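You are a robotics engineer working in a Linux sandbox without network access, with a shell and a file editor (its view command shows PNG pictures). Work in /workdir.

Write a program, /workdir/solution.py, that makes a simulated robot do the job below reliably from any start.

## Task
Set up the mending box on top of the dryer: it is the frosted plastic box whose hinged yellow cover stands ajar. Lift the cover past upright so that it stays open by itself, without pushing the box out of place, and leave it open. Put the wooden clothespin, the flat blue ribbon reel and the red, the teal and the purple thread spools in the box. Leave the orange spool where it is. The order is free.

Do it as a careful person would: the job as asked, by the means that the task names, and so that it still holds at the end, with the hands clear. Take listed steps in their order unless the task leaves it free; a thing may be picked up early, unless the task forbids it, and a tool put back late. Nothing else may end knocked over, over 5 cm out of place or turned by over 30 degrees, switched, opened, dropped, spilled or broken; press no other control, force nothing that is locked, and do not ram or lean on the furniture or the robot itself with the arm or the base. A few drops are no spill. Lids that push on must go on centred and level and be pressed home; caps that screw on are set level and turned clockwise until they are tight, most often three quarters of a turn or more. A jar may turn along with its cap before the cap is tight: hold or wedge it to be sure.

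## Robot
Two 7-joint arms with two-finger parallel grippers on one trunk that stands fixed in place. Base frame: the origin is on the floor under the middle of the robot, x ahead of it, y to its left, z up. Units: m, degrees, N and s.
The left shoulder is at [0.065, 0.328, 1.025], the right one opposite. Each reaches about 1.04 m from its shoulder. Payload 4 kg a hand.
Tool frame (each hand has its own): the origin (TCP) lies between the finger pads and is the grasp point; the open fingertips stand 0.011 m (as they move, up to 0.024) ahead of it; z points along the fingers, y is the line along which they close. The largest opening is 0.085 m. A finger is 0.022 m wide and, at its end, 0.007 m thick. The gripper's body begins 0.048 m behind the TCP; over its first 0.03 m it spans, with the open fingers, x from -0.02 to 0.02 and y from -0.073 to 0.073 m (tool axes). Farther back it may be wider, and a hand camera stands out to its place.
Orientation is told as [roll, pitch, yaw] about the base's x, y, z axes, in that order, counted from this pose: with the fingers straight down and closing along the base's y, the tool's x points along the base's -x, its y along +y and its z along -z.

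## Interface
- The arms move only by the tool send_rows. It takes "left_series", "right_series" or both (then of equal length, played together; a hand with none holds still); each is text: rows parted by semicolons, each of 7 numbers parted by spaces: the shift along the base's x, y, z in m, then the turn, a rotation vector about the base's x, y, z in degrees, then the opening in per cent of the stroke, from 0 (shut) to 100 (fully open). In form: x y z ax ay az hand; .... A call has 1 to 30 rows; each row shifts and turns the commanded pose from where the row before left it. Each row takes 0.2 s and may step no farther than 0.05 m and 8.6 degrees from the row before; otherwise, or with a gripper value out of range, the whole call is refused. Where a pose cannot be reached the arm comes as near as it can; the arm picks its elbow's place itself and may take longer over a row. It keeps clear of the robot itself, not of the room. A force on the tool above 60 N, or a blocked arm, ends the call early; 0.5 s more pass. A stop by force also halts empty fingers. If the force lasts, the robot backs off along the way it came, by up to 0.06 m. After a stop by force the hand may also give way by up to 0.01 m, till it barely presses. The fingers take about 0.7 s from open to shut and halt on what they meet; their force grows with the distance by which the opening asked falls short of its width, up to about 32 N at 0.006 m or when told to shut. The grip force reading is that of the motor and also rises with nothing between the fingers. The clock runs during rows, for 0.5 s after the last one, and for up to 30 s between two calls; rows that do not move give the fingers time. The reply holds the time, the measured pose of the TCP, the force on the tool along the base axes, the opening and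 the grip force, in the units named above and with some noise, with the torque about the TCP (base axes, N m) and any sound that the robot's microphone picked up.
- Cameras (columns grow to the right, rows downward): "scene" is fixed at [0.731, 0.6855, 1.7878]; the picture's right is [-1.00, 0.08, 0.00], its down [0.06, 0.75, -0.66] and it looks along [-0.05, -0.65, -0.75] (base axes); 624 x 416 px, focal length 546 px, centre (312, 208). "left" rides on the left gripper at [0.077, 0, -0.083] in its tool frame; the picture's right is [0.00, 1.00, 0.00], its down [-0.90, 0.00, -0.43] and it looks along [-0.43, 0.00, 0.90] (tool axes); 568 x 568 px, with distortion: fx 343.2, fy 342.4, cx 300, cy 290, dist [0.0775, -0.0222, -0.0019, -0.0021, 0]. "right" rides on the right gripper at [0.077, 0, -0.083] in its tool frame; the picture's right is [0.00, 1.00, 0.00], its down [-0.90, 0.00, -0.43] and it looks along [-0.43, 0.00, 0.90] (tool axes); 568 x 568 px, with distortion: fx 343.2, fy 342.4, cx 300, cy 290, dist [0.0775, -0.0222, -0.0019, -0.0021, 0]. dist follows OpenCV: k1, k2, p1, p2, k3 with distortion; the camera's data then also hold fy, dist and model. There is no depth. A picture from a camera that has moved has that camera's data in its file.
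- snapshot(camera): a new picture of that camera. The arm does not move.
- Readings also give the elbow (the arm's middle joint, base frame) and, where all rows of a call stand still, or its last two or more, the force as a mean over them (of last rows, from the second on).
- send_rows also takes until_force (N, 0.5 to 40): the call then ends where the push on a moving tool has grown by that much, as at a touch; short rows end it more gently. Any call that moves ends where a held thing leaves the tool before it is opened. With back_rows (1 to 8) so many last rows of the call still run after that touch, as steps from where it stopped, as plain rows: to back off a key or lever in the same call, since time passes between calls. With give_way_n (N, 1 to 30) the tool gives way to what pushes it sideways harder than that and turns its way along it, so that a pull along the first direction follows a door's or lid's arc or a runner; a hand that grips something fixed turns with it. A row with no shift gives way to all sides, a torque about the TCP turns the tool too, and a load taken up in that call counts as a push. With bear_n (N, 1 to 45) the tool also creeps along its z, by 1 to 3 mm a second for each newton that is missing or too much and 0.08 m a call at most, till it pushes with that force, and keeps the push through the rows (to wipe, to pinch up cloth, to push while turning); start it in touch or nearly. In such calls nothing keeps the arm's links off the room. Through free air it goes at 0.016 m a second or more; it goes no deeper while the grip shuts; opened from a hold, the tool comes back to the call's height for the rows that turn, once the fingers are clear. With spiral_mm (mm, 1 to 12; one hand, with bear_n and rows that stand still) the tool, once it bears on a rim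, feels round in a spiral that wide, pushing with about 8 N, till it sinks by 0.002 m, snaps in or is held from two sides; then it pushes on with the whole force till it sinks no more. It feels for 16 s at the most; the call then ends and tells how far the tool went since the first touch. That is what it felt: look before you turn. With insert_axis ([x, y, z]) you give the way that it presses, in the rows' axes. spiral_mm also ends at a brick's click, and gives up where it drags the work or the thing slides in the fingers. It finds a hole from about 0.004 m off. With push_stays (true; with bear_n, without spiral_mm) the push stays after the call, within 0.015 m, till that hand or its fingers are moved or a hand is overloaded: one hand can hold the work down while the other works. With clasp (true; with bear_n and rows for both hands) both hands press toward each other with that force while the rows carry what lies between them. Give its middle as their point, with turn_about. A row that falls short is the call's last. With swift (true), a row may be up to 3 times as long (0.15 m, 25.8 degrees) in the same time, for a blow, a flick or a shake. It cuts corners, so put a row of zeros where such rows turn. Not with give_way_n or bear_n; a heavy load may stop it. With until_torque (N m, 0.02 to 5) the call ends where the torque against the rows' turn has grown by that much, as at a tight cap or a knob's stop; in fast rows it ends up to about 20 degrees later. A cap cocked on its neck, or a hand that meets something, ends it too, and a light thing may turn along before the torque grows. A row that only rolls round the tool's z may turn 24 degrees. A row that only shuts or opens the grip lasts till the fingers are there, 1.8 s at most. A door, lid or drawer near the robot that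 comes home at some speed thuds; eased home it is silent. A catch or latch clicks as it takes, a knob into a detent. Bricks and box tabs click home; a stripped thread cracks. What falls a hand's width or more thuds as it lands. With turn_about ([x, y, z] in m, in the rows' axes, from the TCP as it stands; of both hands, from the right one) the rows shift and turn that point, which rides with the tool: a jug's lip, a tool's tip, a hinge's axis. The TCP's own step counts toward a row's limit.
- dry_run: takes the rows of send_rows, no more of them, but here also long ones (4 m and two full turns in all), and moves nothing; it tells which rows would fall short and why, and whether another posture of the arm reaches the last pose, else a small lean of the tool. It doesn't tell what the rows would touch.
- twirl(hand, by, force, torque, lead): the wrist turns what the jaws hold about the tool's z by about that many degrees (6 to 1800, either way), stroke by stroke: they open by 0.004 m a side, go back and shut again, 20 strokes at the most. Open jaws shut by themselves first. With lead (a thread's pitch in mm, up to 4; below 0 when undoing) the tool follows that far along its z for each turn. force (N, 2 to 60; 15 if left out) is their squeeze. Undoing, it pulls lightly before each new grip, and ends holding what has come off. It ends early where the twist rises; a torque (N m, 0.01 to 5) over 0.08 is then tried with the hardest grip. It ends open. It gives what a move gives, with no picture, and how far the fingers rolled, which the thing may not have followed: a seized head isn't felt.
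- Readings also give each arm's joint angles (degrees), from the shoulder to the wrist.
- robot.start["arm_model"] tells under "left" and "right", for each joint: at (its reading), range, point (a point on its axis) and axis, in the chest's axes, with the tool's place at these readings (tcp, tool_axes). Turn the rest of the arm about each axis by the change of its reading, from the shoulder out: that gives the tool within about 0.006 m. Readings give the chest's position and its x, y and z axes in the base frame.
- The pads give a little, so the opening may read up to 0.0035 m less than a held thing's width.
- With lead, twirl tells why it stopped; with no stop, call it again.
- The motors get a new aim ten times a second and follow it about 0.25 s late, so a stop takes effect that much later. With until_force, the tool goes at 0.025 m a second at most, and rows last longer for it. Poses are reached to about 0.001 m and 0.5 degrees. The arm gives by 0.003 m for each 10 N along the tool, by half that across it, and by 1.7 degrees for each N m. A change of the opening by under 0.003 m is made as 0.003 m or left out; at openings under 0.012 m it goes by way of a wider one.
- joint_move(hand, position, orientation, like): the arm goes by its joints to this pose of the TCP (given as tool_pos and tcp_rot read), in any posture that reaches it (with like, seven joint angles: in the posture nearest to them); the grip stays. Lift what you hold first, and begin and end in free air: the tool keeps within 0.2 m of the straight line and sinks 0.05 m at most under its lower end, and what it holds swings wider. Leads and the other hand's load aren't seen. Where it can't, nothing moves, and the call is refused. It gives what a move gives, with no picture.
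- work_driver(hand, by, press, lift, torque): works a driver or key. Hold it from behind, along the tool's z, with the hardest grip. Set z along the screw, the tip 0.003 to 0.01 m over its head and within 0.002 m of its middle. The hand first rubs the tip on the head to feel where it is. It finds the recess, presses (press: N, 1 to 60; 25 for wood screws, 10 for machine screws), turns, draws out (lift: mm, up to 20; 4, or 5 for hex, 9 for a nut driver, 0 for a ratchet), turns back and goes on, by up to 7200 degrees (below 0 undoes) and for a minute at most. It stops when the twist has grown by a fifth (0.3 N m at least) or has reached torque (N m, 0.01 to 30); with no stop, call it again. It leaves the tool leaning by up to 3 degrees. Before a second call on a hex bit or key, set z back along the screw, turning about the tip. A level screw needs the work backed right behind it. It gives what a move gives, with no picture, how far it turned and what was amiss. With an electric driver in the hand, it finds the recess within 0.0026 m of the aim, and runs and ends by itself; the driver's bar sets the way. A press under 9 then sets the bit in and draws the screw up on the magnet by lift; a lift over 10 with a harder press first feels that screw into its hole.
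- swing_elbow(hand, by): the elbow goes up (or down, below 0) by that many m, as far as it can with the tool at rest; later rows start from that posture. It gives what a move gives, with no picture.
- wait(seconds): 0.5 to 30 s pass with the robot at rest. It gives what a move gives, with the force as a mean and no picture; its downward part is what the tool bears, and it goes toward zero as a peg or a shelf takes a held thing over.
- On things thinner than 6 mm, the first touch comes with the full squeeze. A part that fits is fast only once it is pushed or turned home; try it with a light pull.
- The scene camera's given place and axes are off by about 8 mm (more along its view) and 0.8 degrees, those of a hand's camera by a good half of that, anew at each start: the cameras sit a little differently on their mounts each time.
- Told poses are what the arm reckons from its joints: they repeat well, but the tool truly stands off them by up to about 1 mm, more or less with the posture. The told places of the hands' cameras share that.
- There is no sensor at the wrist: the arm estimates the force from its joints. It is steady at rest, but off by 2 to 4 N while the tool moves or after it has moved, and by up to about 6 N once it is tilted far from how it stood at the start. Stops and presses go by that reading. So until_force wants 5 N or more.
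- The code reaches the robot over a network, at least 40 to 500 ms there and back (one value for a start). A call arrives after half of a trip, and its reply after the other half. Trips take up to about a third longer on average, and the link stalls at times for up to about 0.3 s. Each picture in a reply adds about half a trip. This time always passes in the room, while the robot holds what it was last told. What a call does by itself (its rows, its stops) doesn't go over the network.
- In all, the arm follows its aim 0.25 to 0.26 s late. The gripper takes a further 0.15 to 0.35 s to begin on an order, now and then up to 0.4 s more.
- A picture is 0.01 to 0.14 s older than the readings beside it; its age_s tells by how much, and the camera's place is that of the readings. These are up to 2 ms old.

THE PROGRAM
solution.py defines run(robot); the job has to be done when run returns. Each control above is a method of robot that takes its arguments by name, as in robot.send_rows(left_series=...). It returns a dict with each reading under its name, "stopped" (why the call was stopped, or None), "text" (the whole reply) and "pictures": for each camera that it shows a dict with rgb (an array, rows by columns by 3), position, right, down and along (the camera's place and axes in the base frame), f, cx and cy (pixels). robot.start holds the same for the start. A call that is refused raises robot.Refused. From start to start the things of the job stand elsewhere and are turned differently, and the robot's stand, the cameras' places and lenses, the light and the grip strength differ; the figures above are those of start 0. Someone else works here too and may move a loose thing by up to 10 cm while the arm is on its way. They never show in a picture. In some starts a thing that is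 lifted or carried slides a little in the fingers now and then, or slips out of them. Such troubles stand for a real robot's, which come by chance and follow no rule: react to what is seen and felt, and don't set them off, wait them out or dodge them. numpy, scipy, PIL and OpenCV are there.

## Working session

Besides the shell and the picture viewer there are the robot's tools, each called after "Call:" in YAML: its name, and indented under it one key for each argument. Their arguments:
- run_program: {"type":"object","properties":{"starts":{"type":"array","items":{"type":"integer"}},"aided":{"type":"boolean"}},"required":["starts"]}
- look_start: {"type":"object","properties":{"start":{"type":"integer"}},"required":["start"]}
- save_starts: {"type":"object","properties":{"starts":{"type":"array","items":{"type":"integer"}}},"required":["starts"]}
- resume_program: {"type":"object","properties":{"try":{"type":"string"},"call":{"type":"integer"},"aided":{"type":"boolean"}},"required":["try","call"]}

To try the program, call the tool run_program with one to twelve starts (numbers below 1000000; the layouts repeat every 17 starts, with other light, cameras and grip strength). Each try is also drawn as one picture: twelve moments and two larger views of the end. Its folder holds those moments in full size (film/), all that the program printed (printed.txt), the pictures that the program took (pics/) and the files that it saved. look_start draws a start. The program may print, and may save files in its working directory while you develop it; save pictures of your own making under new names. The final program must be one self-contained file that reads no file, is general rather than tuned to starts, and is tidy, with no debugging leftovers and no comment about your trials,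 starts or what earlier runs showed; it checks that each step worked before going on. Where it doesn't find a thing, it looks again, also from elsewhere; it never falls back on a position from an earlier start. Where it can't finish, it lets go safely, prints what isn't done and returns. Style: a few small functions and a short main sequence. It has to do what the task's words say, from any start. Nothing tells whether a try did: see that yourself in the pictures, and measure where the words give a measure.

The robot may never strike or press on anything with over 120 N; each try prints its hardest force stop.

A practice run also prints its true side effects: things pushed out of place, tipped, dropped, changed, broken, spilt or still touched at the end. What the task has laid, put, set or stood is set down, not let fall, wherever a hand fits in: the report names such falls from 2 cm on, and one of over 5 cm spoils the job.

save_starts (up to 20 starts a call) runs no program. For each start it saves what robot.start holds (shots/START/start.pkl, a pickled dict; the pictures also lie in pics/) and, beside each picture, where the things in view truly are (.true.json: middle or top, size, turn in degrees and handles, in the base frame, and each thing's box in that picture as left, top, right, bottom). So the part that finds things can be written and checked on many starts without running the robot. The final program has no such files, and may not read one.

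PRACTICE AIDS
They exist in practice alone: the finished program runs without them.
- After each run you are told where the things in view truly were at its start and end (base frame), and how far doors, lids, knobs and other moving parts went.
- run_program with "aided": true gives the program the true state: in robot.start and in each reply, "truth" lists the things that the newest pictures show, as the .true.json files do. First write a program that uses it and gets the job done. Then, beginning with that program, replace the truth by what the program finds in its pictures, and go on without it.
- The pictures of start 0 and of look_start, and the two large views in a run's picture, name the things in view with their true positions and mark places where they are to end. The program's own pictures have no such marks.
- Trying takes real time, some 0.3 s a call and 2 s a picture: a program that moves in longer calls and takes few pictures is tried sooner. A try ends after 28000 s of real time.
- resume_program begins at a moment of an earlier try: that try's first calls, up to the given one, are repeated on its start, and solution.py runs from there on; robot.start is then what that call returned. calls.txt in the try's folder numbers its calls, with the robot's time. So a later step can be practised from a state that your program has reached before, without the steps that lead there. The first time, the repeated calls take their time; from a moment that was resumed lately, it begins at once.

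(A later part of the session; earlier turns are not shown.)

```bash
cd /workdir/dev; cat p5_act.py p6_job.py
```

```text
# ---------------------------------------------------------------- the robot and its workplace

class Trouble(Exception):
    """A step did not work out as planned."""


class Arm:
    def __init__(self, robot, side):
        self.robot, self.side = robot, side
        self.sign = 1 if side == 'left' else -1
        self.shoulder = np.array([0.06, 0.33 * self.sign, 1.025])
        self.rest = np.array([0.42, 0.36 * self.sign, 1.25]), tool_rotation(0, 30)
        self.asked, self.load = STROKE, None
        self.read(robot.start)

    def read(self, reply):
        self.position = np.array(reply[f'{self.side}_tool_pos'])
        self.rotation = Rotation.from_euler('xyz', reply[f'{self.side}_tcp_rot'], degrees=True).as_matrix() @ HAND_DOWN
        self.opening = float(np.clip(reply[f'{self.side}_opening'], 0, STROKE))
        return reply.get('stopped')

    def send(self, steps, **options):
        rows = [' '.join(f'{value:.5f}' for value in [*step, 100 * self.asked / STROKE]) for step in steps]
        for first in range(0, len(rows), 30):
            series = {f'{self.side}_series': ';'.join(rows[first:first + 30])}
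            stopped = self.read(self.robot.send_rows(**series, **options))
            if stopped:
                return stopped

    def follow(self, poses, step=0.04, **options):
        """Move through the poses and tell why the robot stopped early, if it did."""
        steps, position, rotation = [], self.position, self.rotation
        for goal, facing in poses:
            shift, spin = goal - position, Rotation.from_matrix(facing @ rotation.T).as_rotvec(degrees=True)
            count = 1 + int(max(norm(shift) / step, norm(spin) / 8))
            steps += [np.r_[shift, spin] / count] * count
            position, rotation = goal, facing
        return self.send(steps, **options)

    def move(self, poses, step=0.04):
        """Move through free air, making sure that the hand arrives, and with its load."""
        stopped = self.follow(poses, step)
        self.check_load(stopped)
        if stopped or norm(self.position - poses[-1][0]) > 0.008:
            raise Trouble(f'the {self.side} hand did not arrive ({stopped})')

    def set_opening(self, opening):
        self.asked = opening
        self.send([np.zeros(6)])

    def check_load(self, stopped=None):
        if self.load and stopped:
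            self.read(self.robot.wait(seconds=1))
        if self.load and self.opening < 0.6 * self.load.width:
            name, self.load = self.load.name, None
            raise Trouble(f'the {name} slipped out of the fingers')

    def unfold(self):
        """Change to the posture, camera on top, in which the arm reaches over the whole dryer."""
        self.move([(self.position * [1, 1, 0] + self.rest[0] * UP, self.rotation)])
        angles = Rotation.from_matrix(self.rest[1] @ HAND_DOWN).as_euler('xyz', degrees=True)
        self.read(self.robot.joint_move(hand=self.side, position=self.rest[0].tolist(),
                                        orientation=angles.tolist(), like=[0, -10, 0, 90, 0, 70, 0]))

    def balls(self):
        balls = [hand_balls(round(opening, 3)) for opening in (self.opening, self.asked)]
        return np.vstack([balls[0], self.load.hull.balls(0.004, 0.008) if self.load else balls[1]])

    def solids(self):
        return [solid.moved(self.position, self.rotation) for solid in hand_solids(self.opening)]

    def carried(self):
        return [self.load.moved(self.position, self.rotation)] if self.load else []


class Workplace:
    """The arms, and what their cameras and the scene camera have shown of the box and the things."""

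    def __init__(self, robot):
        self.robot, self.left, self.right = robot, Arm(robot, 'left'), Arm(robot, 'right')
        self.gains = {camera: white_gains(data['rgb']) for camera, data in robot.start['pictures'].items()}
        self.mounts = {camera: np.zeros(6) for camera in self.gains}
        self.box = self.cupboard = self.known_top = None
        self.things, self.sharpness = {}, {}

    def picture(self, arm=None):
        camera = arm.side if arm else 'scene'
        data = self.robot.snapshot(camera=camera)['pictures'][camera]
        arms = [arm] if arm else [self.left, self.right]
        hand = [solid for arm in arms for solid in arm.solids() + [thing.hull for thing in arm.carried()]]
        return Picture(data, camera, self.gains[camera], self.mounts, hand)

    def others(self, name=None):
        return [thing for thing in self.things.values() if thing.name != name]

    def obstacles(self, name=None, box=None):
        return (box or self.box).solids + [thing.hull for thing in self.others(name)] + [self.cupboard]

    def in_box(self, name):
        return name in self.things and self.box.holds(self.things[name].position)

    def set_box(self, box):
        """Take a new pose of the box; what is in it has come along."""
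        rotation = box.rotation @ self.box.rotation.T
        for name in filter(self.in_box, list(self.things)):
            self.things[name] = self.things[name].moved(box.position - rotation @ self.box.position, rotation)
        self.box = box

    def track_box(self, picture):
        """Fit the box anew if the picture shows that its cover is not where it was."""
        expected = picture.cover_mask(self.box.cover, 0) & picture.filled & ~picture.cover_mask(picture.hand, 6)
        pixel = norm(self.box.cover[0].centre - picture.eye) / picture.focal[0]
        if expected.sum() * pixel ** 2 < 0.002:
            return
        outline = cover_outline(picture)
        if len(outline) and np.percentile(abs(outline_misfit(picture, outline, self.box)), 65) < 1 + 0.0015 / pixel:
            return
        pictures = [picture, self.picture()]
        box, share = fit_box(pictures, self.box)
        if share < 0.7:
            box, share = fit_box(pictures, find_box(pictures[1])[0] or self.box)
        if share >= 0.7:
            self.set_box(box)

    def track(self, picture, name):
        """Bring one thing up to date from a picture, forgetting it if it is plainly gone."""
        known, others = self.things.get(name), self.others(name)
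        thing, fit, share, gone = None, 0.0, 0.0, False
        if known:
            old_fit, old_share = Evidence(picture, known, self.box, others).judge(known, True)
            if old_share < 0.35:
                return
            gone = old_fit < 0.3 and old_share > 0.6
            thing, fit, share = settle(picture, known, self.box, others, True)
        if fit < 0.58:
            thing, fit, share = search(picture, name, self.box, others)
        if fit >= 0.58 and share >= 0.35 and (fit > 0.75 or self.box.holds(thing.position) or not self.in_box(name)):
            sharpness = share ** 2 * picture.focal[0] / norm(thing.position - picture.eye)
            if not known or gone or sharpness > 0.5 * self.sharpness[name] or (share > 0.7 and fit > old_fit + 0.15):
                self.things[name], self.sharpness[name] = thing, sharpness
        elif gone and not self.in_box(name):
            del self.things[name]

    def study(self, picture):
        held = [arm.load.name for arm in (self.left, self.right) if arm.load]
        for name in EVERYTHING:
            if name not in held:
                self.track(picture, name)

    def look(self, arm=None):
        picture = self.picture(arm)
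        if arm and arm.load:
            self.track_load(picture, arm)
        if arm:
            self.track_box(picture)
        self.study(picture)

    def track_load(self, picture, arm):
        """Follow a held thing that has slid or swung between the pads."""
        def make(x, y, z, pitch):
            slid = Thing(load.name, load.position + [x, y, z], turn('Y', pitch) @ load.rotation, load.lying)
            return slid.moved(arm.position, arm.rotation)
        load, picture.hand = arm.load, arm.solids()
        evidence = Evidence(picture, make(0, 0, 0, 0), self.box, [])
        evidence.clear &= picture.maps['shaded wood'] < 0.3
        unmoved = evidence.refine(lambda y: make(0, y, 0, 0), [0], [0.001])
        found = evidence.refine(make, [0, 0, 0, 0], [0.004, 0.001, 0.004, 8])
        if evidence.judge(found, True)[0] > 0.6 and 0.85 * evidence.score(found) > evidence.score(unmoved):
            arm.load = found.moved(-arm.rotation.T @ arm.position, arm.rotation.T)
            arm.load = arm.load.moved(arm.load.position * [0, -1, 0], np.eye(3))
        picture.hand.append(arm.carried()[0].hull)

    def travel(self, arm, goal):
        """Bring a hand to a pose in free air, after getting the other hand out of the way."""
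        other = self.right if arm is self.left else self.left
        if goal is not arm.rest and norm(other.position - other.rest[0]) > 0.03:
            self.travel(other, other.rest)
        unseen = block((-2, 2), (-2, 2), (TOP - 1, TOP + 0.04))
        arm.move(plan_route(arm.shoulder, arm.balls(), self.obstacles()[:-1] + [unseen], self.cupboard,
                            (arm.position, arm.rotation), goal), 0.048)

    def aim_camera(self, arm, point, swing=0, tilt=45, lean=0, distance=0.28):
        unseen = block((-2, 2), (-2, 2), (TOP - 1, TOP + 0.05))
        self.travel(arm, plan_view(arm.shoulder, arm.balls(), self.obstacles() + [unseen],
                                   point, swing, tilt, lean, distance))


# ---------------------------------------------------------------- the job

def survey(work):
    """Find the box, calibrate all three cameras on its cover, and find the things."""
    for _ in range(3):
        pictures = [work.picture()]
        work.box, share = find_box(pictures[0])
        if share < 0.6:
            continue
        work.cupboard = block((0.18, 1), (-1, 1), (0.37, 1)).moved(work.box.position, work.box.rotation)
        for arm in (work.right, work.left):
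            for view in ((-35, 50, 25), (0, 30, 0), (35, 50, -25), (0, 68, 0)):
                work.aim_camera(arm, work.box.cover[0].centre, *view, 0.24)
                pictures.append(work.picture(arm))
        work.box, share = fit_box(pictures, fit_box(pictures[1:], work.box)[0], calibrate=True)
        if share > 0.85:
            for picture in pictures:
                work.study(picture)
            return
    raise Trouble('the box was not found')


def seek(work, name):
    """Look for a thing with the scene camera, then all round the box with the hands' cameras."""
    if name not in work.things:
        work.look()
    for x, y in ((0.03, -0.18), (0, 0), (0, 0.18), (-0.14, 0), (0.18, 0), (0.2, -0.28), (-0.12, -0.28), (0.2, 0.2), (-0.14, 0.2)):
        point = work.box.position + work.box.rotation @ [x, y, 0]
        arm = work.left if y == x == 0 else min(work.left, work.right, key=lambda arm: norm(point - arm.shoulder))
        if name not in work.things:
            arm.asked = STROKE
            work.aim_camera(arm, point, distance=0.33)
            work.look(arm)
    if name not in work.things:
        raise Trouble(f'the {name} was not found')


def mark_known_top(work):
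    """The part of the top that is sure to bear a thing: all that lies between the things seen on it."""
    margin = Solid(np.zeros(3), np.add(BOX_HALF, 0.05)).moved(work.box.position, work.box.rotation)
    points = np.vstack([margin.corners()] + [thing.hull.corners() for thing in work.others()])
    work.known_top = ConvexHull(points[:, :2]).equations


def box_tilt(work):
    """The tilt of the fingers with which the left arm reaches down into the back of the box."""
    point = work.box.position + work.box.rotation @ [0.025, 0, 0.03]
    rotation = within_reach(work.left.shoulder, point, tool_rotation(bearing(point - work.left.shoulder), 22))
    return np.degrees(np.arccos(-rotation[2, 2])) + 2


def best_grasp(work, name, arms, wanted_tilt=None, box=None):
    """The cheapest grasp by these arms; narrow fingers are tried where wide ones have little room."""
    thing, grasps = work.things[name], []
    for extra in (0.022, 0.008):
        for arm in arms:
            if norm(thing.position - arm.shoulder) < REACH + TOOL_LENGTH + 0.02:
                opening = round(min(thing.width + extra, STROKE), 3)
                plan = plan_grasp(arm.shoulder, thing, work.obstacles(name, box), opening, wanted_tilt)
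                grasps.append(Grasp(plan.cost, plan, arm, opening, wanted_tilt))
        if any(grasp.cost < 0.5 for grasp in grasps):
            break
    return min(grasps, key=lambda grasp: grasp.cost, default=Grasp(np.inf, None, None, None, None))


def choose_grasp(work, name):
    """A grasp that leads straight into the box if there is a fair one, else one for fetching it nearer."""
    direct = best_grasp(work, name, [work.left], box_tilt(work))
    if direct.cost < 0.9:
        return direct
    fetch = best_grasp(work, name, [work.left, work.right])
    return direct if direct.cost < fetch.cost + 0.7 else fetch


def pick(work, name, grasp):
    """Hover over a thing, look again, take it and lift it."""
    arm, before = grasp.arm, work.things[name].position
    if grasp.cost > 30:
        raise Trouble(f'no hand can get at the {name}')
    arm.asked = grasp.opening
    work.travel(arm, grasp.plan.way[-1])
    work.look(arm)
    thing = work.things.get(name)
    if thing is None or norm(thing.position - before) > 0.02:
        raise Trouble(f'the {name} is no longer where it was')
    plan = plan_grasp(arm.shoulder, thing, work.obstacles(name), grasp.opening, grasp.tilt, grasp.plan.values)
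    if plan.cost > 1.5 * grasp.cost + 1:
        raise Trouble(f'the way to the {name} has changed')
    arm.move(plan.way[:0:-1], 0.02)
    if not arm.follow(plan.way[:1], until_force=8):
        arm.set_opening(0)
    if arm.asked == 0 and 0.7 * thing.width < arm.opening < thing.width + 0.009:
        arm.load = in_fingers(work.things.pop(name), arm.position, arm.rotation)
    else:
        arm.set_opening(grasp.opening)
        del work.things[name]
    arm.move(plan.way[1:], 0.02)
    work.look(arm)
    if not arm.load:
        raise Trouble(f'the fingers missed the {name}')


def plan_into_box(work, arm, near=None):
    box, name = work.box, arm.load.name
    reel = work.things['ribbon reel'].hull if work.in_box('ribbon reel') else None

    def off_reel(spots):
        return norm((spots - reel.centre)[:, :2]) if reel else np.ones(len(spots))

    def level_at(spots):
        return np.where(off_reel(spots) < 0.035, reel.corners()[:, 2].max() if reel else 0, TOP + BOX_WALL)

    def preference(spots, _):
        on_reel = off_reel(spots) < 0.035
        aside = abs(box.body.local(spots)[:, 1])
        return (on_reel * short_of(-off_reel(spots), -0.02, 0.006)
                + (name != 'ribbon reel') * short_of(aside, 0.055, 0.07))

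    return plan_setting(arm.shoulder, arm.load, arm.opening, work.obstacles(), (box.position, box.rotation),
                        [(-0.05, 0.05), (-0.07, 0.07)], level_at, preference, near)


def plan_onto_top(work, arm, near=None):
    """A way to set the load down in the open, where the left hand can take it for the box."""
    box, shoulder = work.box, work.left.shoulder
    easy = norm((box.position - shoulder)[:2]) - 0.04

    def preference(spots, axes):
        outside = (spots[:, :2] @ work.known_top[:, :2].T + work.known_top[:, 2]).max(1)
        room = np.min([solid.distance(spots + 0.02 * UP) for solid in work.obstacles()], axis=0)
        across = abs(np.cross(axes, spots - shoulder)[:, 2]) / norm(spots - shoulder)
        return (short_of(-outside, 0, 0.005) + short_of(room, 0.05 + arm.load.width / 2, 0.03)
                + short_of(-norm(spots - shoulder), -max(easy, 0.7), 0.06) + arm.load.lying * across ** 2
                + short_of(-box.body.local(spots)[:, 0], 0.04, 0.06))

    return plan_setting(arm.shoulder, arm.load, arm.opening, work.obstacles(), (box.position, box.rotation),
                        [(-0.22, 0.08), (-0.3, 0.3)], lambda spots: TOP, preference, near)


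def set_down(work, arm, planner, plan):
    """Hover over the spot, look again, lower the load till it touches, let go and withdraw."""
    work.travel(arm, plan.way[-1])
    work.look(arm)
    first, plan = plan, planner(work, arm, plan.values)
    if plan.cost > 1.5 * first.cost + 1 or norm(plan.way[-1][0] - arm.position) > 0.05:
        raise Trouble(f'the way to set down the {arm.load.name} has changed')
    work.travel(arm, plan.way[-1]) if norm(plan.way[-1][0] - arm.position) > 0.02 else None
    arm.move(plan.way[:0:-1], 0.02)
    arm.check_load(arm.follow(plan.way[:1], until_force=6))
    thing, arm.load = arm.carried()[0], None
    arm.set_opening(release_opening(arm.opening))
    level = support_height(thing.position, work.box, work.others())
    work.things[thing.name] = resting(thing.name, *thing.position[:2], bearing(thing.rotation[:, 2]), level, thing.lying)
    work.sharpness[thing.name] = 0
    arm.move(plan.way[1:], 0.02)
    arm.set_opening(STROKE)
    work.look(arm)


def advance(work, name, patience):
    """Bring a thing into the box, or else to a place from where that can be done."""
    if not (work.left.load or work.right.load):
        seek(work, name)
        if work.in_box(name):
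            return
        pick(work, name, choose_grasp(work, name))
    arm = work.left if work.left.load else work.right
    plan = plan_into_box(work, arm) if arm is work.left else None
    if plan and plan.cost < patience:
        set_down(work, arm, plan_into_box, plan)
    else:
        set_down(work, arm, plan_onto_top, plan_onto_top(work, arm))


def clear_behind_cover(work):
    """Fetch the things that would be harder to get at once the cover stands open."""
    opened = Box(*work.box.values[:3], OPEN_ANGLE)
    for name in WANTED:
        if work.left.load or work.right.load:
            arm = work.left if work.left.load else work.right
            set_down(work, arm, plan_onto_top, plan_onto_top(work, arm))
        seek(work, name)
        x, y, _ = work.box.body.local(work.things[name].position)
        if x > 0 and abs(y) < 0.2:
            later = best_grasp(work, name, [work.left, work.right], box=opened)
            now = best_grasp(work, name, [work.left, work.right]) if later.cost > 0.4 else later
            if now.cost < later.cost - 0.15:
                pick(work, name, now)
                set_down(work, now.arm, plan_onto_top, plan_onto_top(work, now.arm))


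def cover_push(box, shoulder):
    """Poses in which the shut fingertips enter under the cover's tab and lead it round its hinge."""
    for tilt in range(72, 40, -4):
        rotation = tool_rotation((bearing(box.hinge - shoulder) + box.yaw) / 2, tilt)
        angles = np.arange(box.angle - 6, OPEN_ANGLE, 2.3)
        radii = np.interp(angles, [28, 70, 120], [0.112, 0.131, 0.127])
        tips = box.hinge + apply(turn('ZY', box.yaw, angles), np.c_[-radii, 0 * radii, 0 * radii - 0.003])
        places = tips - rotation @ [0.011, 0, 0.024]
        entry = places[0] - 0.055 * rotation[:, 2]
        if wrist_reach(shoulder, entry, rotation) > 0.33:
            break
    return [(place, rotation) for place in [entry, *places, places[-1] - 0.08 * rotation[:, 2]]]


def open_cover(work):
    arm, box = work.left, work.box
    if box.angle > 105:
        return
    poses = cover_push(box, arm.shoulder)
    arm.asked = 0
    work.travel(arm, poses[0])
    work.look(arm)
    if norm(work.box.position - box.position) > 0.015:
        raise Trouble('the box is no longer where it was')
    arm.follow(cover_push(work.box, arm.shoulder), 0.015)
    work.box, pictures = Box(*work.box.values[:3], OPEN_ANGLE), []
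    arm.asked = STROKE
    for swing in (-20, 20):
        work.aim_camera(arm, work.box.hinge + 0.02 * UP, swing, 55)
        pictures.append(work.picture(arm))
    fits = [fit_box(pictures, Box(*work.box.values[:3], angle)) for angle in (OPEN_ANGLE, 75, 30)]
    work.box = max(fits, key=lambda fit: fit[1])[0]
    if work.box.angle <= 105:
        raise Trouble('the cover is not open far enough')


def fill_box(work, name):
    for patience in (3, 4, 8, 20):
        if work.in_box(name):
            return
        advance(work, name, patience)
    if not work.in_box(name):
        raise Trouble(f'the {name} is not in the box')


def persist(step, work, *arguments, tries=5):
    """Repeat a step till it works; each try starts from what the cameras show by then."""
    for _ in range(tries):
        try:
            step(work, *arguments)
            return True
        except (Trouble, work.robot.Refused) as trouble:
            print('Trouble:', trouble)
    return False


def let_go(work):
    for arm in (work.left, work.right):
        if arm.load:
            set_down(work, arm, plan_onto_top, plan_onto_top(work, arm))


def withdraw(work):
    for arm in (work.left, work.right):
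        work.travel(arm, arm.rest)


def run(robot):
    work = Workplace(robot)
    for arm in (work.left, work.right):
        arm.unfold()
    if not persist(survey, work, tries=2):
        print('Not done: the box was not found, so nothing was touched.')
        return
    for name in EVERYTHING:
        persist(seek, work, name, tries=1)
    mark_known_top(work)
    persist(clear_behind_cover, work)
    if persist(open_cover, work):
        for name in WANTED * 2:
            persist(fill_box, work, name)
            persist(let_go, work)
    persist(withdraw, work)
    missing = [name for name in WANTED if not work.in_box(name)]
    print('Not done:', missing, work.box.angle) if missing else print('Done.')
```

```bash
cd /workdir/dev; cat dbg.py; cat replay.py; cat rl.py; cat ed.py; cat t7.py; ls /workdir /workdir/runs
```

```text
# ======== DEBUG (dev only)
import pickle, time, traceback
_log = open('log.txt', 'w'); _S = {'truth': None, 'n': 0, 't': 0, 'looks': []}
np.set_printoptions(precision=1, suppress=True, linewidth=200)
def log(*a):
    print('%3d %5.1f' % (_S['n'], _S['t']), *a, file=_log, flush=True)
def print(*a, _p=print, **k):
    _p(*a, **k)
    if 'file' not in k: log('PRINT', *a)
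class _Robot:
    def __init__(s, r): s.r = r; s.start = r.start; s.Refused = r.Refused
    def __getattr__(s, name):
        def call(**kw):
            _S['n'] += 1
            out = getattr(s.r, name)(**kw)
            _S['t'] = out.get('time_s', _S['t'])
            if name == 'snapshot': _S['truth'] = out.get('truth'); _S['data'] = {k: v for k, v in out['pictures'][kw['camera']].items()}
            if out.get('stopped'): log('STOP', name, out['stopped'])
            _S['reply'] = out
            return out
        return call
def _errors(work):
    if not _S['truth']: return ' '.join('%s(%.3f %.3f %.3f%s)' % (n[:3], *t.position, 'L' * t.lying) for n, t in work.things.items())
    out = []
    for t in _S['truth']:
        if t['name'] == 'freezer box': out.append('box%s' % (np.r_[(work.box.position[:2] - t['centre'][:2]) * 1000, (work.box.yaw - t['yaw']) % 180 - 90]))
        if t['name'] == 'freezer box lid': out.append('lid %.0f/%.0f' % (work.box.angle, t['now']))
    things = dict(work.things); things.update({t.name + '*': t for a in (work.left, work.right) for t in a.carried()})
    for n, th in things.items():
        c = [np.array(t['centre']) + [0, 0, .0035 * ('pin' in n)] for t in _S['truth'] if t['name'].split()[-1] == th.name.split()[-1]]
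        e = min((th.position - p for p in c), key=norm, default=None)
        if e is not None and not ('spool' in n and norm(e) > .05): out.append('%s%s%s(%.0f %.0f %.0f)' % (n[:3], '*' * n.endswith('*'), 'L' * (th.lying and th.round), *e * 1000))
    return ' '.join(out) + ' unk:' + ','.join(n[:3] for n in EVERYTHING if n not in work.things)
def _wrap(owner, name, after=None, before=None):
    f = getattr(owner, name) if owner else globals()[name]
    def g(*a, **k):
        if before: before(*a, **k)
        r = f(*a, **k)
        if after: after(r, *a, **k)
        return r
    setattr(owner, name, g) if owner else globals().__setitem__(name, g)
def _state(r, work, arm=None):
    _S['looks'].append(dict(n=_S['n'], camera=r.camera, data={k: v for k, v in _S['data'].items() if k != 'rgb'}, truth=_S['truth'], gains=work.gains, mounts=dict(work.mounts),
        box=work.box and work.box.values, things={n: (t.position, t.rotation, t.lying) for n, t in work.things.items()},
        arms={a.side: (a.position, a.rotation, a.opening, a.load and (a.load.name, a.load.position, a.load.rotation, a.load.lying)) for a in (work.left, work.right)}))
_wrap(Workplace, 'picture', _state)
_wrap(Workplace, 'look', lambda r, w, arm=None: log('look', arm.side[0] if arm else 's', _errors(w)))
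_wrap(None, 'survey', lambda r, w: log('survey', _errors(w), {k: v * 1000 for k, v in w.mounts.items()}))
_wrap(None, 'open_cover', lambda r, w: log('cover', _errors(w)))
_G = np.array([1, 1, 1, 1, 1000, 1000, 1000]); _P = np.array([1000, 1000, 1, 1, 1, 1, 1000])
_wrap(None, 'pick', before=lambda w, n, g: log('PICK', n, g.arm and g.arm.side, 'open', g.opening, 'want', g.tilt and round(g.tilt), 'cost %.2f' % g.cost, g.plan and ('gap %.1f' % (g.plan.gap * 1000), g.plan.values * _G)))
_wrap(None, 'set_down', before=lambda w, a, f, p: log('SET', a.load.name, f.__name__, 'cost %.2f gap %.1f' % (p.cost, p.gap * 1000), p.values * _P))
def _arrived(r, a, poses, *x, **k):
    e = (a.position - poses[-1][0]) * 1000; d = np.degrees(Rotation.from_matrix(a.rotation @ poses[-1][1].T).magnitude())
    if k or norm(e) > 2.5 or d > 1.2: log('  at', a.side[0], e, '%.1fdeg' % d, 'F', np.array(_S['reply'][a.side + '_wrist_force']), 'q', np.round(_S['reply'][a.side + '_joint angles']).astype(int))
_wrap(Arm, 'follow', _arrived)
_wrap(Arm, 'set_opening', lambda r, a, o: o == 0 and log('  shut', round(a.opening * 1000, 1)))
_run = run
def run(robot):
    t = time.time()
    try: _run(_Robot(robot))
    except Exception: log(traceback.format_exc()); print(traceback.format_exc()[-400:])
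    log('real %.0f cpu %.0f' % (time.time() - t, time.process_time())); pickle.dump(_S['looks'], open('looks.pkl', 'wb'))
"""replay.py RUN n1 n2 ... : overlay of beliefs (before the look) + colour maps"""
import sys,pickle,glob,time
exec(''.join(open(f'/workdir/dev/{f}.py').read() for f in ('p1_shapes','p2_sight','p3_find','p4_plan','p5_act','p6_job')))
np.set_printoptions(precision=1,suppress=True,linewidth=190)
class Fake:
    Refused=KeyError
    def __init__(s,run):
        s.dir=glob.glob(f'/workdir/runs/{run}*')[0]; s.L={l['n']:l for l in pickle.load(open(s.dir+'/looks.pkl','rb'))}
        s.files=sorted(f for f in glob.glob(s.dir+'/pics/*.png') if '/000_' not in f); s.files=dict(zip(sorted(s.L),s.files))
        s.start=pickle.load(open('/workdir/shots/0/start.pkl','rb'))
    def data(s,n): return dict(s.L[n]['data'],rgb=cv2.imread(s.files[n])[...,::-1].copy())
    def snapshot(s,camera):
        c=[k for k in s.L if s.L[k]['camera']==camera]; n=s.n if s.n in c else min(c,key=lambda k:abs(k-s.n-.5))
        return {'pictures':{camera:s.data(n)}}
    def work(s,n):
        s.n=n; l=s.L[n]; w=Workplace(s); w.gains=l['gains']; w.mounts=dict(l['mounts']); w.box=Box(*l['box']) if l['box'] is not None else None
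        w.things={k:Thing(k,*v) for k,v in l['things'].items()}; w.sharpness={k:0 for k in w.things}
        if w.box: w.cupboard=block((0.18,1),(-1,1),(0.37,1)).moved(w.box.position,w.box.rotation)
        for a in (w.left,w.right):
            a.position,a.rotation,a.opening,ld=l['arms'][a.side]; a.load=ld and Thing(*ld); a.asked=a.opening
        arm={'left':w.left,'right':w.right,'scene':None}[l['camera']]
        return w,arm,w.picture(arm)
def draw(w,arm,P,maps=True):
    im=np.clip(P.rgb,0,255).astype('uint8').copy(); M=P.maps
    v=np.clip(M['wood'][...,None]*[255,255,255]+M['red'][...,None]*[255,0,0]+M['orange'][...,None]*[255,128,0]+M['teal'][...,None]*[0,200,200]+M['purple'][...,None]*[200,0,255]+M['blue'][...,None]*[0,0,255]+M['yellow'][...,None]*[100,100,0],0,255).astype('uint8')
    for I in (im,v):
        for h in w.box.solids+[t.hull for t in w.others()+w.left.carried()+w.right.carried()]:
            if ((h.corners()-P.eye)@P.axes[:,2]).min()>.01: cv2.polylines(I,[P.polygon(h.corners()).astype('int32')],True,(0,255,0),1)
    for u in cover_outline(P): cv2.circle(im,tuple(u.astype(int)),1,(255,0,0),-1)
    out=[cv2.resize(I,(480,480*I.shape[0]//I.shape[1]),interpolation=cv2.INTER_AREA) for I in ((im,v) if maps else (im,))]
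    return np.vstack([np.pad(o,((0,480-len(o)),(0,0),(0,0))) for o in out])
if __name__=='__main__':
    F=Fake(sys.argv[1]); ims=[]; maps='-' not in sys.argv
    for n in [int(a) for a in sys.argv[2:] if a!='-']:
        n=max(k for k in F.L if k<=n and (F.L[k]['camera']!='scene' or k==n)); im=draw(*F.work(n),maps); cv2.putText(im,str(n),(15,35),0,.8,(255,255,255),2); ims.append(im)
    while len(ims)>4 and len(ims)%4: ims.append(ims[0]*0)
    cv2.imwrite('/workdir/dev/m0.png',np.vstack([np.hstack(ims[i:i+4]) for i in range(0,len(ims),4)])[...,::-1])
"""rl.py RUN [n...]: redo looks offline and print errors"""
exec(open('/workdir/dev/replay.py').read().split("if __name__")[0])
src=open('/workdir/dev/dbg.py').read(); _S={}; exec(src[src.index('def _errors'):src.index('def _wrap')])
F=Fake(sys.argv[1])
for n in map(int,sys.argv[2:]):
    n=max(k for k in F.L if k<=n and (F.L[k]['camera']!='scene' or k==n)); w,arm,P=F.work(n); _S['truth']=F.L[n]['truth']; t=time.time(); w.look(arm); print(n,_errors(w),'%.1fs'%(time.time()-t))
def ed(f,*pairs):
    p=f'/workdir/dev/{f}.py'; s=open(p).read()
    for a,b in zip(pairs[::2],pairs[1::2]):
        assert s.count(a)==1,(f,s.count(a),a)
        s=s.replace(a,b)
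    open(p,'w').write(s)
import sys,time,pickle; sys.path.insert(0,'/workdir/dev')
from kin import tilted
exec(''.join(open(f'/workdir/dev/{f}.py').read() for f in ('p1_shapes','p2_sight','p3_find','p4_plan')))
from lay import layout
np.set_printoptions(precision=1,suppress=True,linewidth=170)
NAMES={'orange spool':'orange','red spool':'red','teal spool':'teal','purple spool':'purple','ribbon reel':'reel','clothespin':'pin'}
SH={'left':np.array([.06,.33,1.025]),'right':np.array([.06,-.33,1.025])}
def world(s,angle=28.8):
    b,T=layout(s); box=Box(b[0],b[1],np.degrees(b[2]),angle)
    return box,{n:resting(n,T[k][0],T[k][1],np.degrees(T[k][2]),TOP,k=='pin') for n,k in NAMES.items() if k in T}
if __name__=='__main__':
    print(abs(tool_rotation(20,33)-tilted(20,33)).max(),len(hand_balls(.05)),len(hand_solids(.05)[0].balls(.0025,.006)))
    for s,n,side in ((0,'teal spool','left'),(0,'ribbon reel','left'),(0,'clothespin','right'),(4,'teal spool','left'),(6,'purple spool','right'),(7,'clothespin','right'),(14,'teal spool','right'),(9,'purple spool','right'),(9,'purple spool','left')):
        box,T=world(s); th=T[n]
        for extra in (.022,.008):
            t=time.time(); p=plan_grasp(SH[side],th,box.solids+[o.hull for k,o in T.items() if k!=n],min(.085,th.width+extra))
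            print(s,n,side,'cost %.2f gap %.1f'%(p.cost,p.gap*1000),p.values*[1,1,1,1,1000,1000,1000],'%.1fs'%(time.time()-t))
/workdir:
dev
pics
runs
shots
solution.py
start0

/workdir/runs:
002_start0
003_start0
004_start0
005_start0
005_start3
005_start4
005_start5
007_start0
008_start1
008_start3
008_start4
008_start5
009_start0
```

View /workdir/start0/pics/000_scene.png

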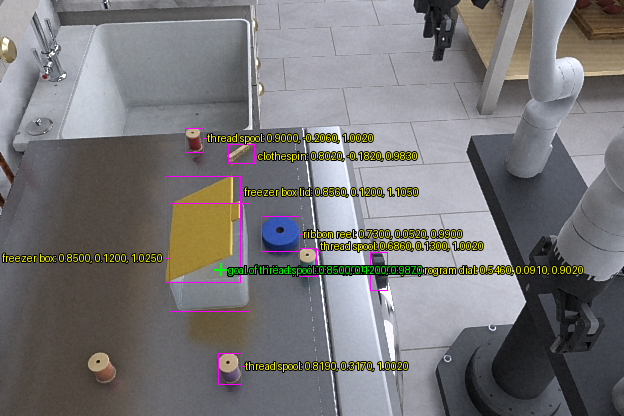

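```bash
cd /workdir/runs; cut -c1-210 008_start3/log.txt | head -120
```

```text
 22  55.2 survey lid 29/29 box[ 0.3 -0.6  0.2] ora(0 -0 0) rib(0 -0 0) pur(1 1 0) clo(0 -1 0) red(1 -1 0) unk:tea {'scene': array([-1. ,  0.7,  1.5, -3.3, -2.3, -0.8]), 'right': array([-7.2,  0.2, -9.7, -0.9,  
 23  55.2 look s lid 29/29 box[ 0.3 -0.6  0.2] ora(3 2 0) rib(4 -2 0) pur(1 1 0) clo(0 -1 0) red(1 -1 0) unk:tea
 26  66.1 look r lid 29/29 box[ 0.3 -0.6  0.2] rib(-3 2 0) pur(1 1 0) clo(0 -1 0) red(0 -1 0) unk:tea
 29  75.2 look l lid 29/29 box[ 0.3 -0.6  0.2] ora(0 0 0) rib(-3 2 0) pur(-0 -0 0) clo(-0 -1 0) red(1 -1 0) unk:tea
 31  77.8 look l lid 29/29 box[ 0.3 -0.6  0.2] ora(2 0 0) rib(-3 2 0) pur(1 -0 0) clo(-0 -1 0) red(1 -1 0) unk:tea
 33  81.0 look l lid 29/29 box[ 0.3 -0.6  0.2] rib(-3 2 0) pur(1 -0 0) clo(-0 -0 0) red(2 -1 0) tea(2 -1 0) unk:
 35  84.7 look l lid 29/29 box[ 0.3 -0.6  0.2] ora(1 -0 0) rib(-3 2 0) pur(1 -0 0) clo(-0 -0 0) red(2 -1 0) tea(2 -1 0) unk:
 41 102.8 cover lid 118/118 box[ 2.4 -0.6  0. ] ora(1 -0 0) rib(-3 2 0) pur(1 -0 0) clo(-0 -0 0) red(2 -1 0) tea(2 -1 0) unk:
 41 102.8 PICK ribbon reel right open 0.085 want None cost 0.07 ('gap 30.0', array([ 9.7, 44.7,  0.6,  6. ,  6.8, -2.6,  7.9]))
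 44 114.2 look r lid 118/118 box[ 2.4 -0.6  0. ] rib(0 -1 0) pur(1 -0 0) clo(-0 -0 0) red(2 -1 0) tea(2 -1 0) unk:
 46 118.7   at r [-0.2 -0.4 -0.8] 0.5deg F [-1.1  3.8  3.2] q [  5  71  17   7 -14  58  -3]
 47 120.5   shut 60.9
 49 123.0 look r lid 118/118 box[ 2.4 -0.6  0. ] pur(1 -0 0) clo(-0 -0 0) red(2 -1 0) tea(2 -1 0) rib*(-1 -1 0) unk:rib
 49 123.0 SET ribbon reel plan_onto_top cost 0.03 gap 30.0 [-104.2 -140.8   29.    44.4   -0.1   13.5    0.1]
 51 127.6 look r lid 118/118 box[ 2.4 -0.6  0. ] pur(1 -0 0) clo(1 1 0) red(1 -1 0) tea(1 -1 0) rib*(-1 -1 -1) unk:rib
 53 131.5   at r [ 0.8 -0.3 -0.1] 0.3deg F [-0.6  1.5  3.3] q [ 14  35  -4  83 -18  19  27]
 57 136.1 look r lid 118/118 box[ 2.4 -0.6  0. ] pur(1 -0 0) clo(1 1 0) red(1 -1 0) tea(1 -1 0) rib(-0 -1 0) unk:
 57 136.1 PICK ribbon reel left open 0.085 want 35 cost 0.05 ('gap 20.1', array([-14.3,  34.5,   0.5,  59.8,   7.7,   0. ,   8.1]))
 60 146.5 look l lid 118/118 box[ 2.4 -0.6  0. ] pur(1 -0 0) clo(1 1 0) red(1 0 0) tea(1 -1 0) rib(0 0 0) unk:
 62 150.3   at l [-0.6  0.5 -0.1] 0.2deg F [-1.2  0.5  0.5] q [ 35  48   1  50  14  50 -26]
 63 152.2   shut 67.6
 65 154.6 look l lid 118/118 box[ 2.4 -0.6  0. ] pur(1 -0 0) clo(1 1 0) red(1 -0 0) tea(1 -1 0) rib*(1 1 1) unk:rib
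 65 154.6 SET ribbon reel plan_into_box cost 0.67 gap 5.0 [ 9.6 -3.4 -0.5 30.7 -2.8 19.7  7.1]
 67 159.9 look l lid 118/118 box[ 2.4 -0.6  0. ] ora(-0 0 0) pur(1 -0 0) clo(1 1 0) red(1 -0 0) tea(1 -1 0) rib*(1 1 0) unk:rib
 69 164.3   at l [ 0.3 -0.3  0.6] 0.2deg F [-2.   1.6  1.7] q [ 21  67   0   5   7  78 -21]
 73 169.2 look l lid 118/118 box[ 2.4 -0.6  0. ] ora(-0 0 0) pur(1 -0 0) clo(1 1 0) red(1 -1 0) tea(1 -1 0) rib(1 -0 -1) unk:
 73 169.2 PICK clothespin left open 0.031 want 35 cost 0.25 ('gap 30.0', array([ 4.5, 32.5, -0.1, 43. ,  0.7, -5.2,  5.8]))
 75 173.7 look l lid 118/118 box[ 2.4 -0.6  0. ] ora(-0 0 0) pur(-0 1 0) clo(-0 0 0) red(2 -0 0) tea(1 -1 0) rib(1 -0 -1) unk:
 77 177.4   at l [-0.1 -0.4 -0.7] 0.2deg F [-1.8 -1.8  1.4] q [ 31  32  12  80  13  40 -35]
 78 178.8   shut 9.2
 80 181.0 look l lid 118/118 box[ 2.4 -0.6  0. ] ora(-0 0 0) pur(1 1 0) red(2 -0 0) tea(2 -1 0) rib(1 -0 -1) clo*(-1 0 0) unk:clo
 80 181.0 SET clothespin plan_into_box cost 0.52 gap 5.8 [12.1 15.9  5.5 35.8  0.3 11.5  1.6]
 82 185.9 look l lid 118/118 box[ 2.4 -0.6  0. ] ora(1 0 0) pur(1 1 0) red(2 -0 0) tea(2 -1 0) rib(1 -0 -1) clo*(-1 0 -1) unk:clo
 84 190.0   at l [ 0.5  0.4 -0.9] 0.5deg F [-0.7 -0.3  1.7] q [ 25  60  11  22   7  68 -28]
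 88 195.4 look l lid 118/118 box[ 2.4 -0.6  0. ] ora(0 0 0) pur(1 1 0) red(2 -0 0) tea(2 -1 0) rib(2 -0 -1) clo(1 0 -1) unk:
 88 195.4 PICK red spool left open 0.052 want 35 cost 0.05 ('gap 20.1', array([-11. ,  34.5,   0.6,  21.9,  19.3,   0.8,   8.1]))
 90 199.6 look l lid 118/118 box[ 2.4 -0.6  0. ] ora(0 0 0) pur(1 1 0) red(1 -1 0) tea(1 -1 0) rib(-0 -1 -1) clo(-1 1 -1) unk:
 92 203.1   at l [-0.4  0.3 -0.6] 0.3deg F [-0.3  1.4 -0.1] q [ 27  38   3  64   6  44 -14]
 93 204.5   shut 29.6
 95 206.5 look l lid 118/118 box[ 2.4 -0.6  0. ] ora(0 0 0) pur(1 1 0) tea(1 -1 0) rib(0 -1 -1) clo(2 1 -1) red*(1 0 -0) unk:red
 95 206.5 SET red spool plan_into_box cost 0.29 gap 7.1 [ 11.9 -25.1 -14.2  34.   -0.5  30.    0.1]
 97 210.5 look l lid 118/118 box[ 2.4 -0.6  0. ] ora(0 0 0) pur(1 1 0) tea(1 -1 0) rib(0 -1 -1) clo(2 1 -1) red*(1 1 -1) unk:red
 99 215.0   at l [ 0.3 -0.2  0.6] 0.2deg F [-1.5  1.1  2.5] q [21 60  1 16  2 70 -7]
103 220.4 look l lid 118/118 box[ 2.4 -0.6  0. ] ora(0 0 0) pur(1 1 0) tea(0 -1 0) ribL(-2 -0 24) clo(-9 -7 49) red(2 0 -1) unk:
103 220.4 PICK teal spool left open 0.052 want 35 cost 0.05 ('gap 30.0', array([-25.8,  34.2,   0.2,  48.2,  19.8,   1.1,   7.9]))
105 224.2 look l lid 118/118 box[ 2.4 -0.6  0. ] ora(0 0 0) pur(1 1 0) tea(2 -0 0) ribL(-2 -0 24) clo(21 3 -21) red(2 0 -1) unk:
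107 227.9   at l [ 0.9  0.8 -0.8] 0.4deg F [-2.1  0.9  0.9] q [24 32  0 76 -3 39  4]
108 229.8   shut 29.2
110 232.1 look l lid 118/118 box[ 2.4 -0.6  0. ] ora(0 0 0) pur(1 1 0) ribL(-2 -0 24) clo(24 3 -21) red(2 0 -1) tea*(2 -0 -0) unk:tea
110 232.1 SET teal spool plan_into_box cost 0.31 gap 7.2 [  3.4 -24.5 -18.2  36.2   0.1  33.    0.1]
112 236.4 look l lid 118/118 box[ 2.4 -0.6  0. ] ora(-0 0 0) pur(-1 -0 0) ribL(-2 -0 24) clo(5 2 -21) red(2 0 -1) tea*(2 -0 0) unk:tea
114 240.7   at l [ 0.5 -0.1 -1.6] 0.3deg F [0.  0.1 2.2] q [21 62  6  2 -3 81 -3]
118 246.4 look l lid 118/118 box[ 2.4 -0.6  0. ] ora(-0 -0 0) pur(-1 -0 0) ribL(-2 0 24) clo(-11 -5 49) red(2 0 -1) tea(-0 0 5) unk:
118 246.4 PICK teal spool left open 0.052 want 35 cost 0.05 ('gap 19.0', array([-19.8,  35.1,  -0.9,  83.6,  19.8,  -1.5,   8. ]))
120 248.9 look l lid 118/118 box[ 2.4 -0.6  0. ] ora(-0 0 0) pur(-1 0 0) ribL(-3 6 24) clo(-8 -2 49) red(2 0 -1) tea(0 0 5) unk:
122 253.2   at l [ 0.2 -0.2 -2.3] 0.5deg F [-0.6 -1.   1.6] q [20 62  3  3 -2 81 -2]
123 254.4   shut 27.5
125 256.4 look l lid 118/118 box[ 2.4 -0.6  0. ] ora(-1 -2 0) pur(-1 0 0) ribL(-3 6 24) clo(-8 -2 49) red(2 1 -1) tea*(-1 1 6) unk:tea
125 256.4 SET teal spool plan_into_box cost 0.39 gap 7.0 [  3.2 -18.3 -19.4  36.1  -0.1  14.9   0. ]
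127 259.7 look l lid 118/118 box[ 2.4 -0.6  0. ] ora(0 -0 0) pur(-1 0 0) ribL(-3 6 24) clo(-8 -2 49) red(2 1 -1) tea*(2 -0 0) unk:tea
129 263.9   at l [-0.3  0.   0.2] 0.1deg F [-1.   2.1  1.9] q [21 58  6  9 -3 77 -3]
133 269.4 look l lid 118/118 box[ 2.4 -0.6  0. ] ora(-0 0 0) pur(-1 0 0) ribL(1 3 24) clo(-3 -6 49) red(1 0 -1) teaL(-0 -0 0) unk:
133 269.4 PICK purple spool left open 0.052 want 35 cost 0.05 ('gap 30.0', array([-5.9, 34.5, -0.1, 61.9, 19.3, -0.1,  8.2]))
135 273.5 look l lid 118/118 box[ 2.4 -0.6  0. ] ora(1 1 0) pur(1 0 0) ribL(1 3 24) clo(-3 -6 49) red(1 0 -1) teaL(-0 -0 0) unk:
137 277.2   at l [-0.7 -0.1 -1.2] 0.2deg F [ 0.  -0.1  2.5] q [ 5 43  6 54 -8 48  6]
138 278.4   shut 28.8
140 280.8 look l lid 118/118 box[ 2.4 -0.6  0. ] ora(2 1 0) ribL(1 3 24) clo(-3 -6 49) red(1 0 -1) teaL(-0 -0 0) pur*(2 1 0) unk:pur
140 280.8 SET purple spool plan_into_box cost 0.36 gap 7.1 [  8.7 -21.4 -19.1  36.5   0.1   4.9   0.1]
142 285.7 look l lid 118/118 box[ 2.4 -0.6  0. ] ora(0 -0 0) ribL(1 3 24) clo(-3 -6 49) red(1 0 -1) teaL(0 -1 0) pur*(4 -0 -2) unk:pur
143 288.5   at l [-0.7 -0.4  2.6] 0.4deg F [-2.7  0.3  1.9] q [20 58  5  8 -4 77 -1]
144 290.1   at l [ 0.6  0.5 -3.3] 0.4deg F [-2.4  0.3  1.2] q [20 61  5  5 -4 80 -2]
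148 296.8 look l lid 118/118 box[ 2.4 -0.6  0. ] ora(0 0 0) ribL(1 3 24) clo(-0 -6 49) red(1 0 -1) teaL(0 -1 0) pur(-7 3 49) unk:
148 296.8 PICK purple spool left open 0.052 want 35 cost 0.05 ('gap 18.7', array([-18.3,  35.2,   1.1,  64.9,  19.8,   3. ,   7.9]))
150 300.2 look l lid 118/118 box[ 2.4 -0.6  0. ] ora(-0 0 0) ribL(-2 3 24) clo(-0 -6 49) red(1 0 -1) teaL(0 -0 0) pur(-7 3 49) unk:
152 304.3   at l [-0.9  0.4 -1.2] 0.4deg F [-2.8  0.   1.9] q [20 58  6 12 -4 75  1]
153 305.9   shut 0.0
156 310.1 look l lid 118/118 box[ 2.4 -0.6  0. ] ora(1 1 0) ribL(-6 4 24) clo(-0 -6 49) red(1 0 -1) teaL(0 -0 0) unk:pur
156 310.1 PRINT Trouble: the fingers missed the purple spool
157 310.1 look s lid 118/118 box[ 2.4 -0.6  0. ] ora(1 1 0) ribL(-6 4 24) clo(-0 -6 49) red(1 0 -1) teaL(-7 -7 0) unk:pur
160 320.0 look r lid 118/118 box[ 2.4 -0.6  0. ] ribL(-6 4 24) clo(-0 -6 49) red(1 0 -1) teaL(-7 -7 0) pur(-0 2 -1) unk:
162 325.9 PRINT Done.
162 325.9 real 559 cpu 34
```

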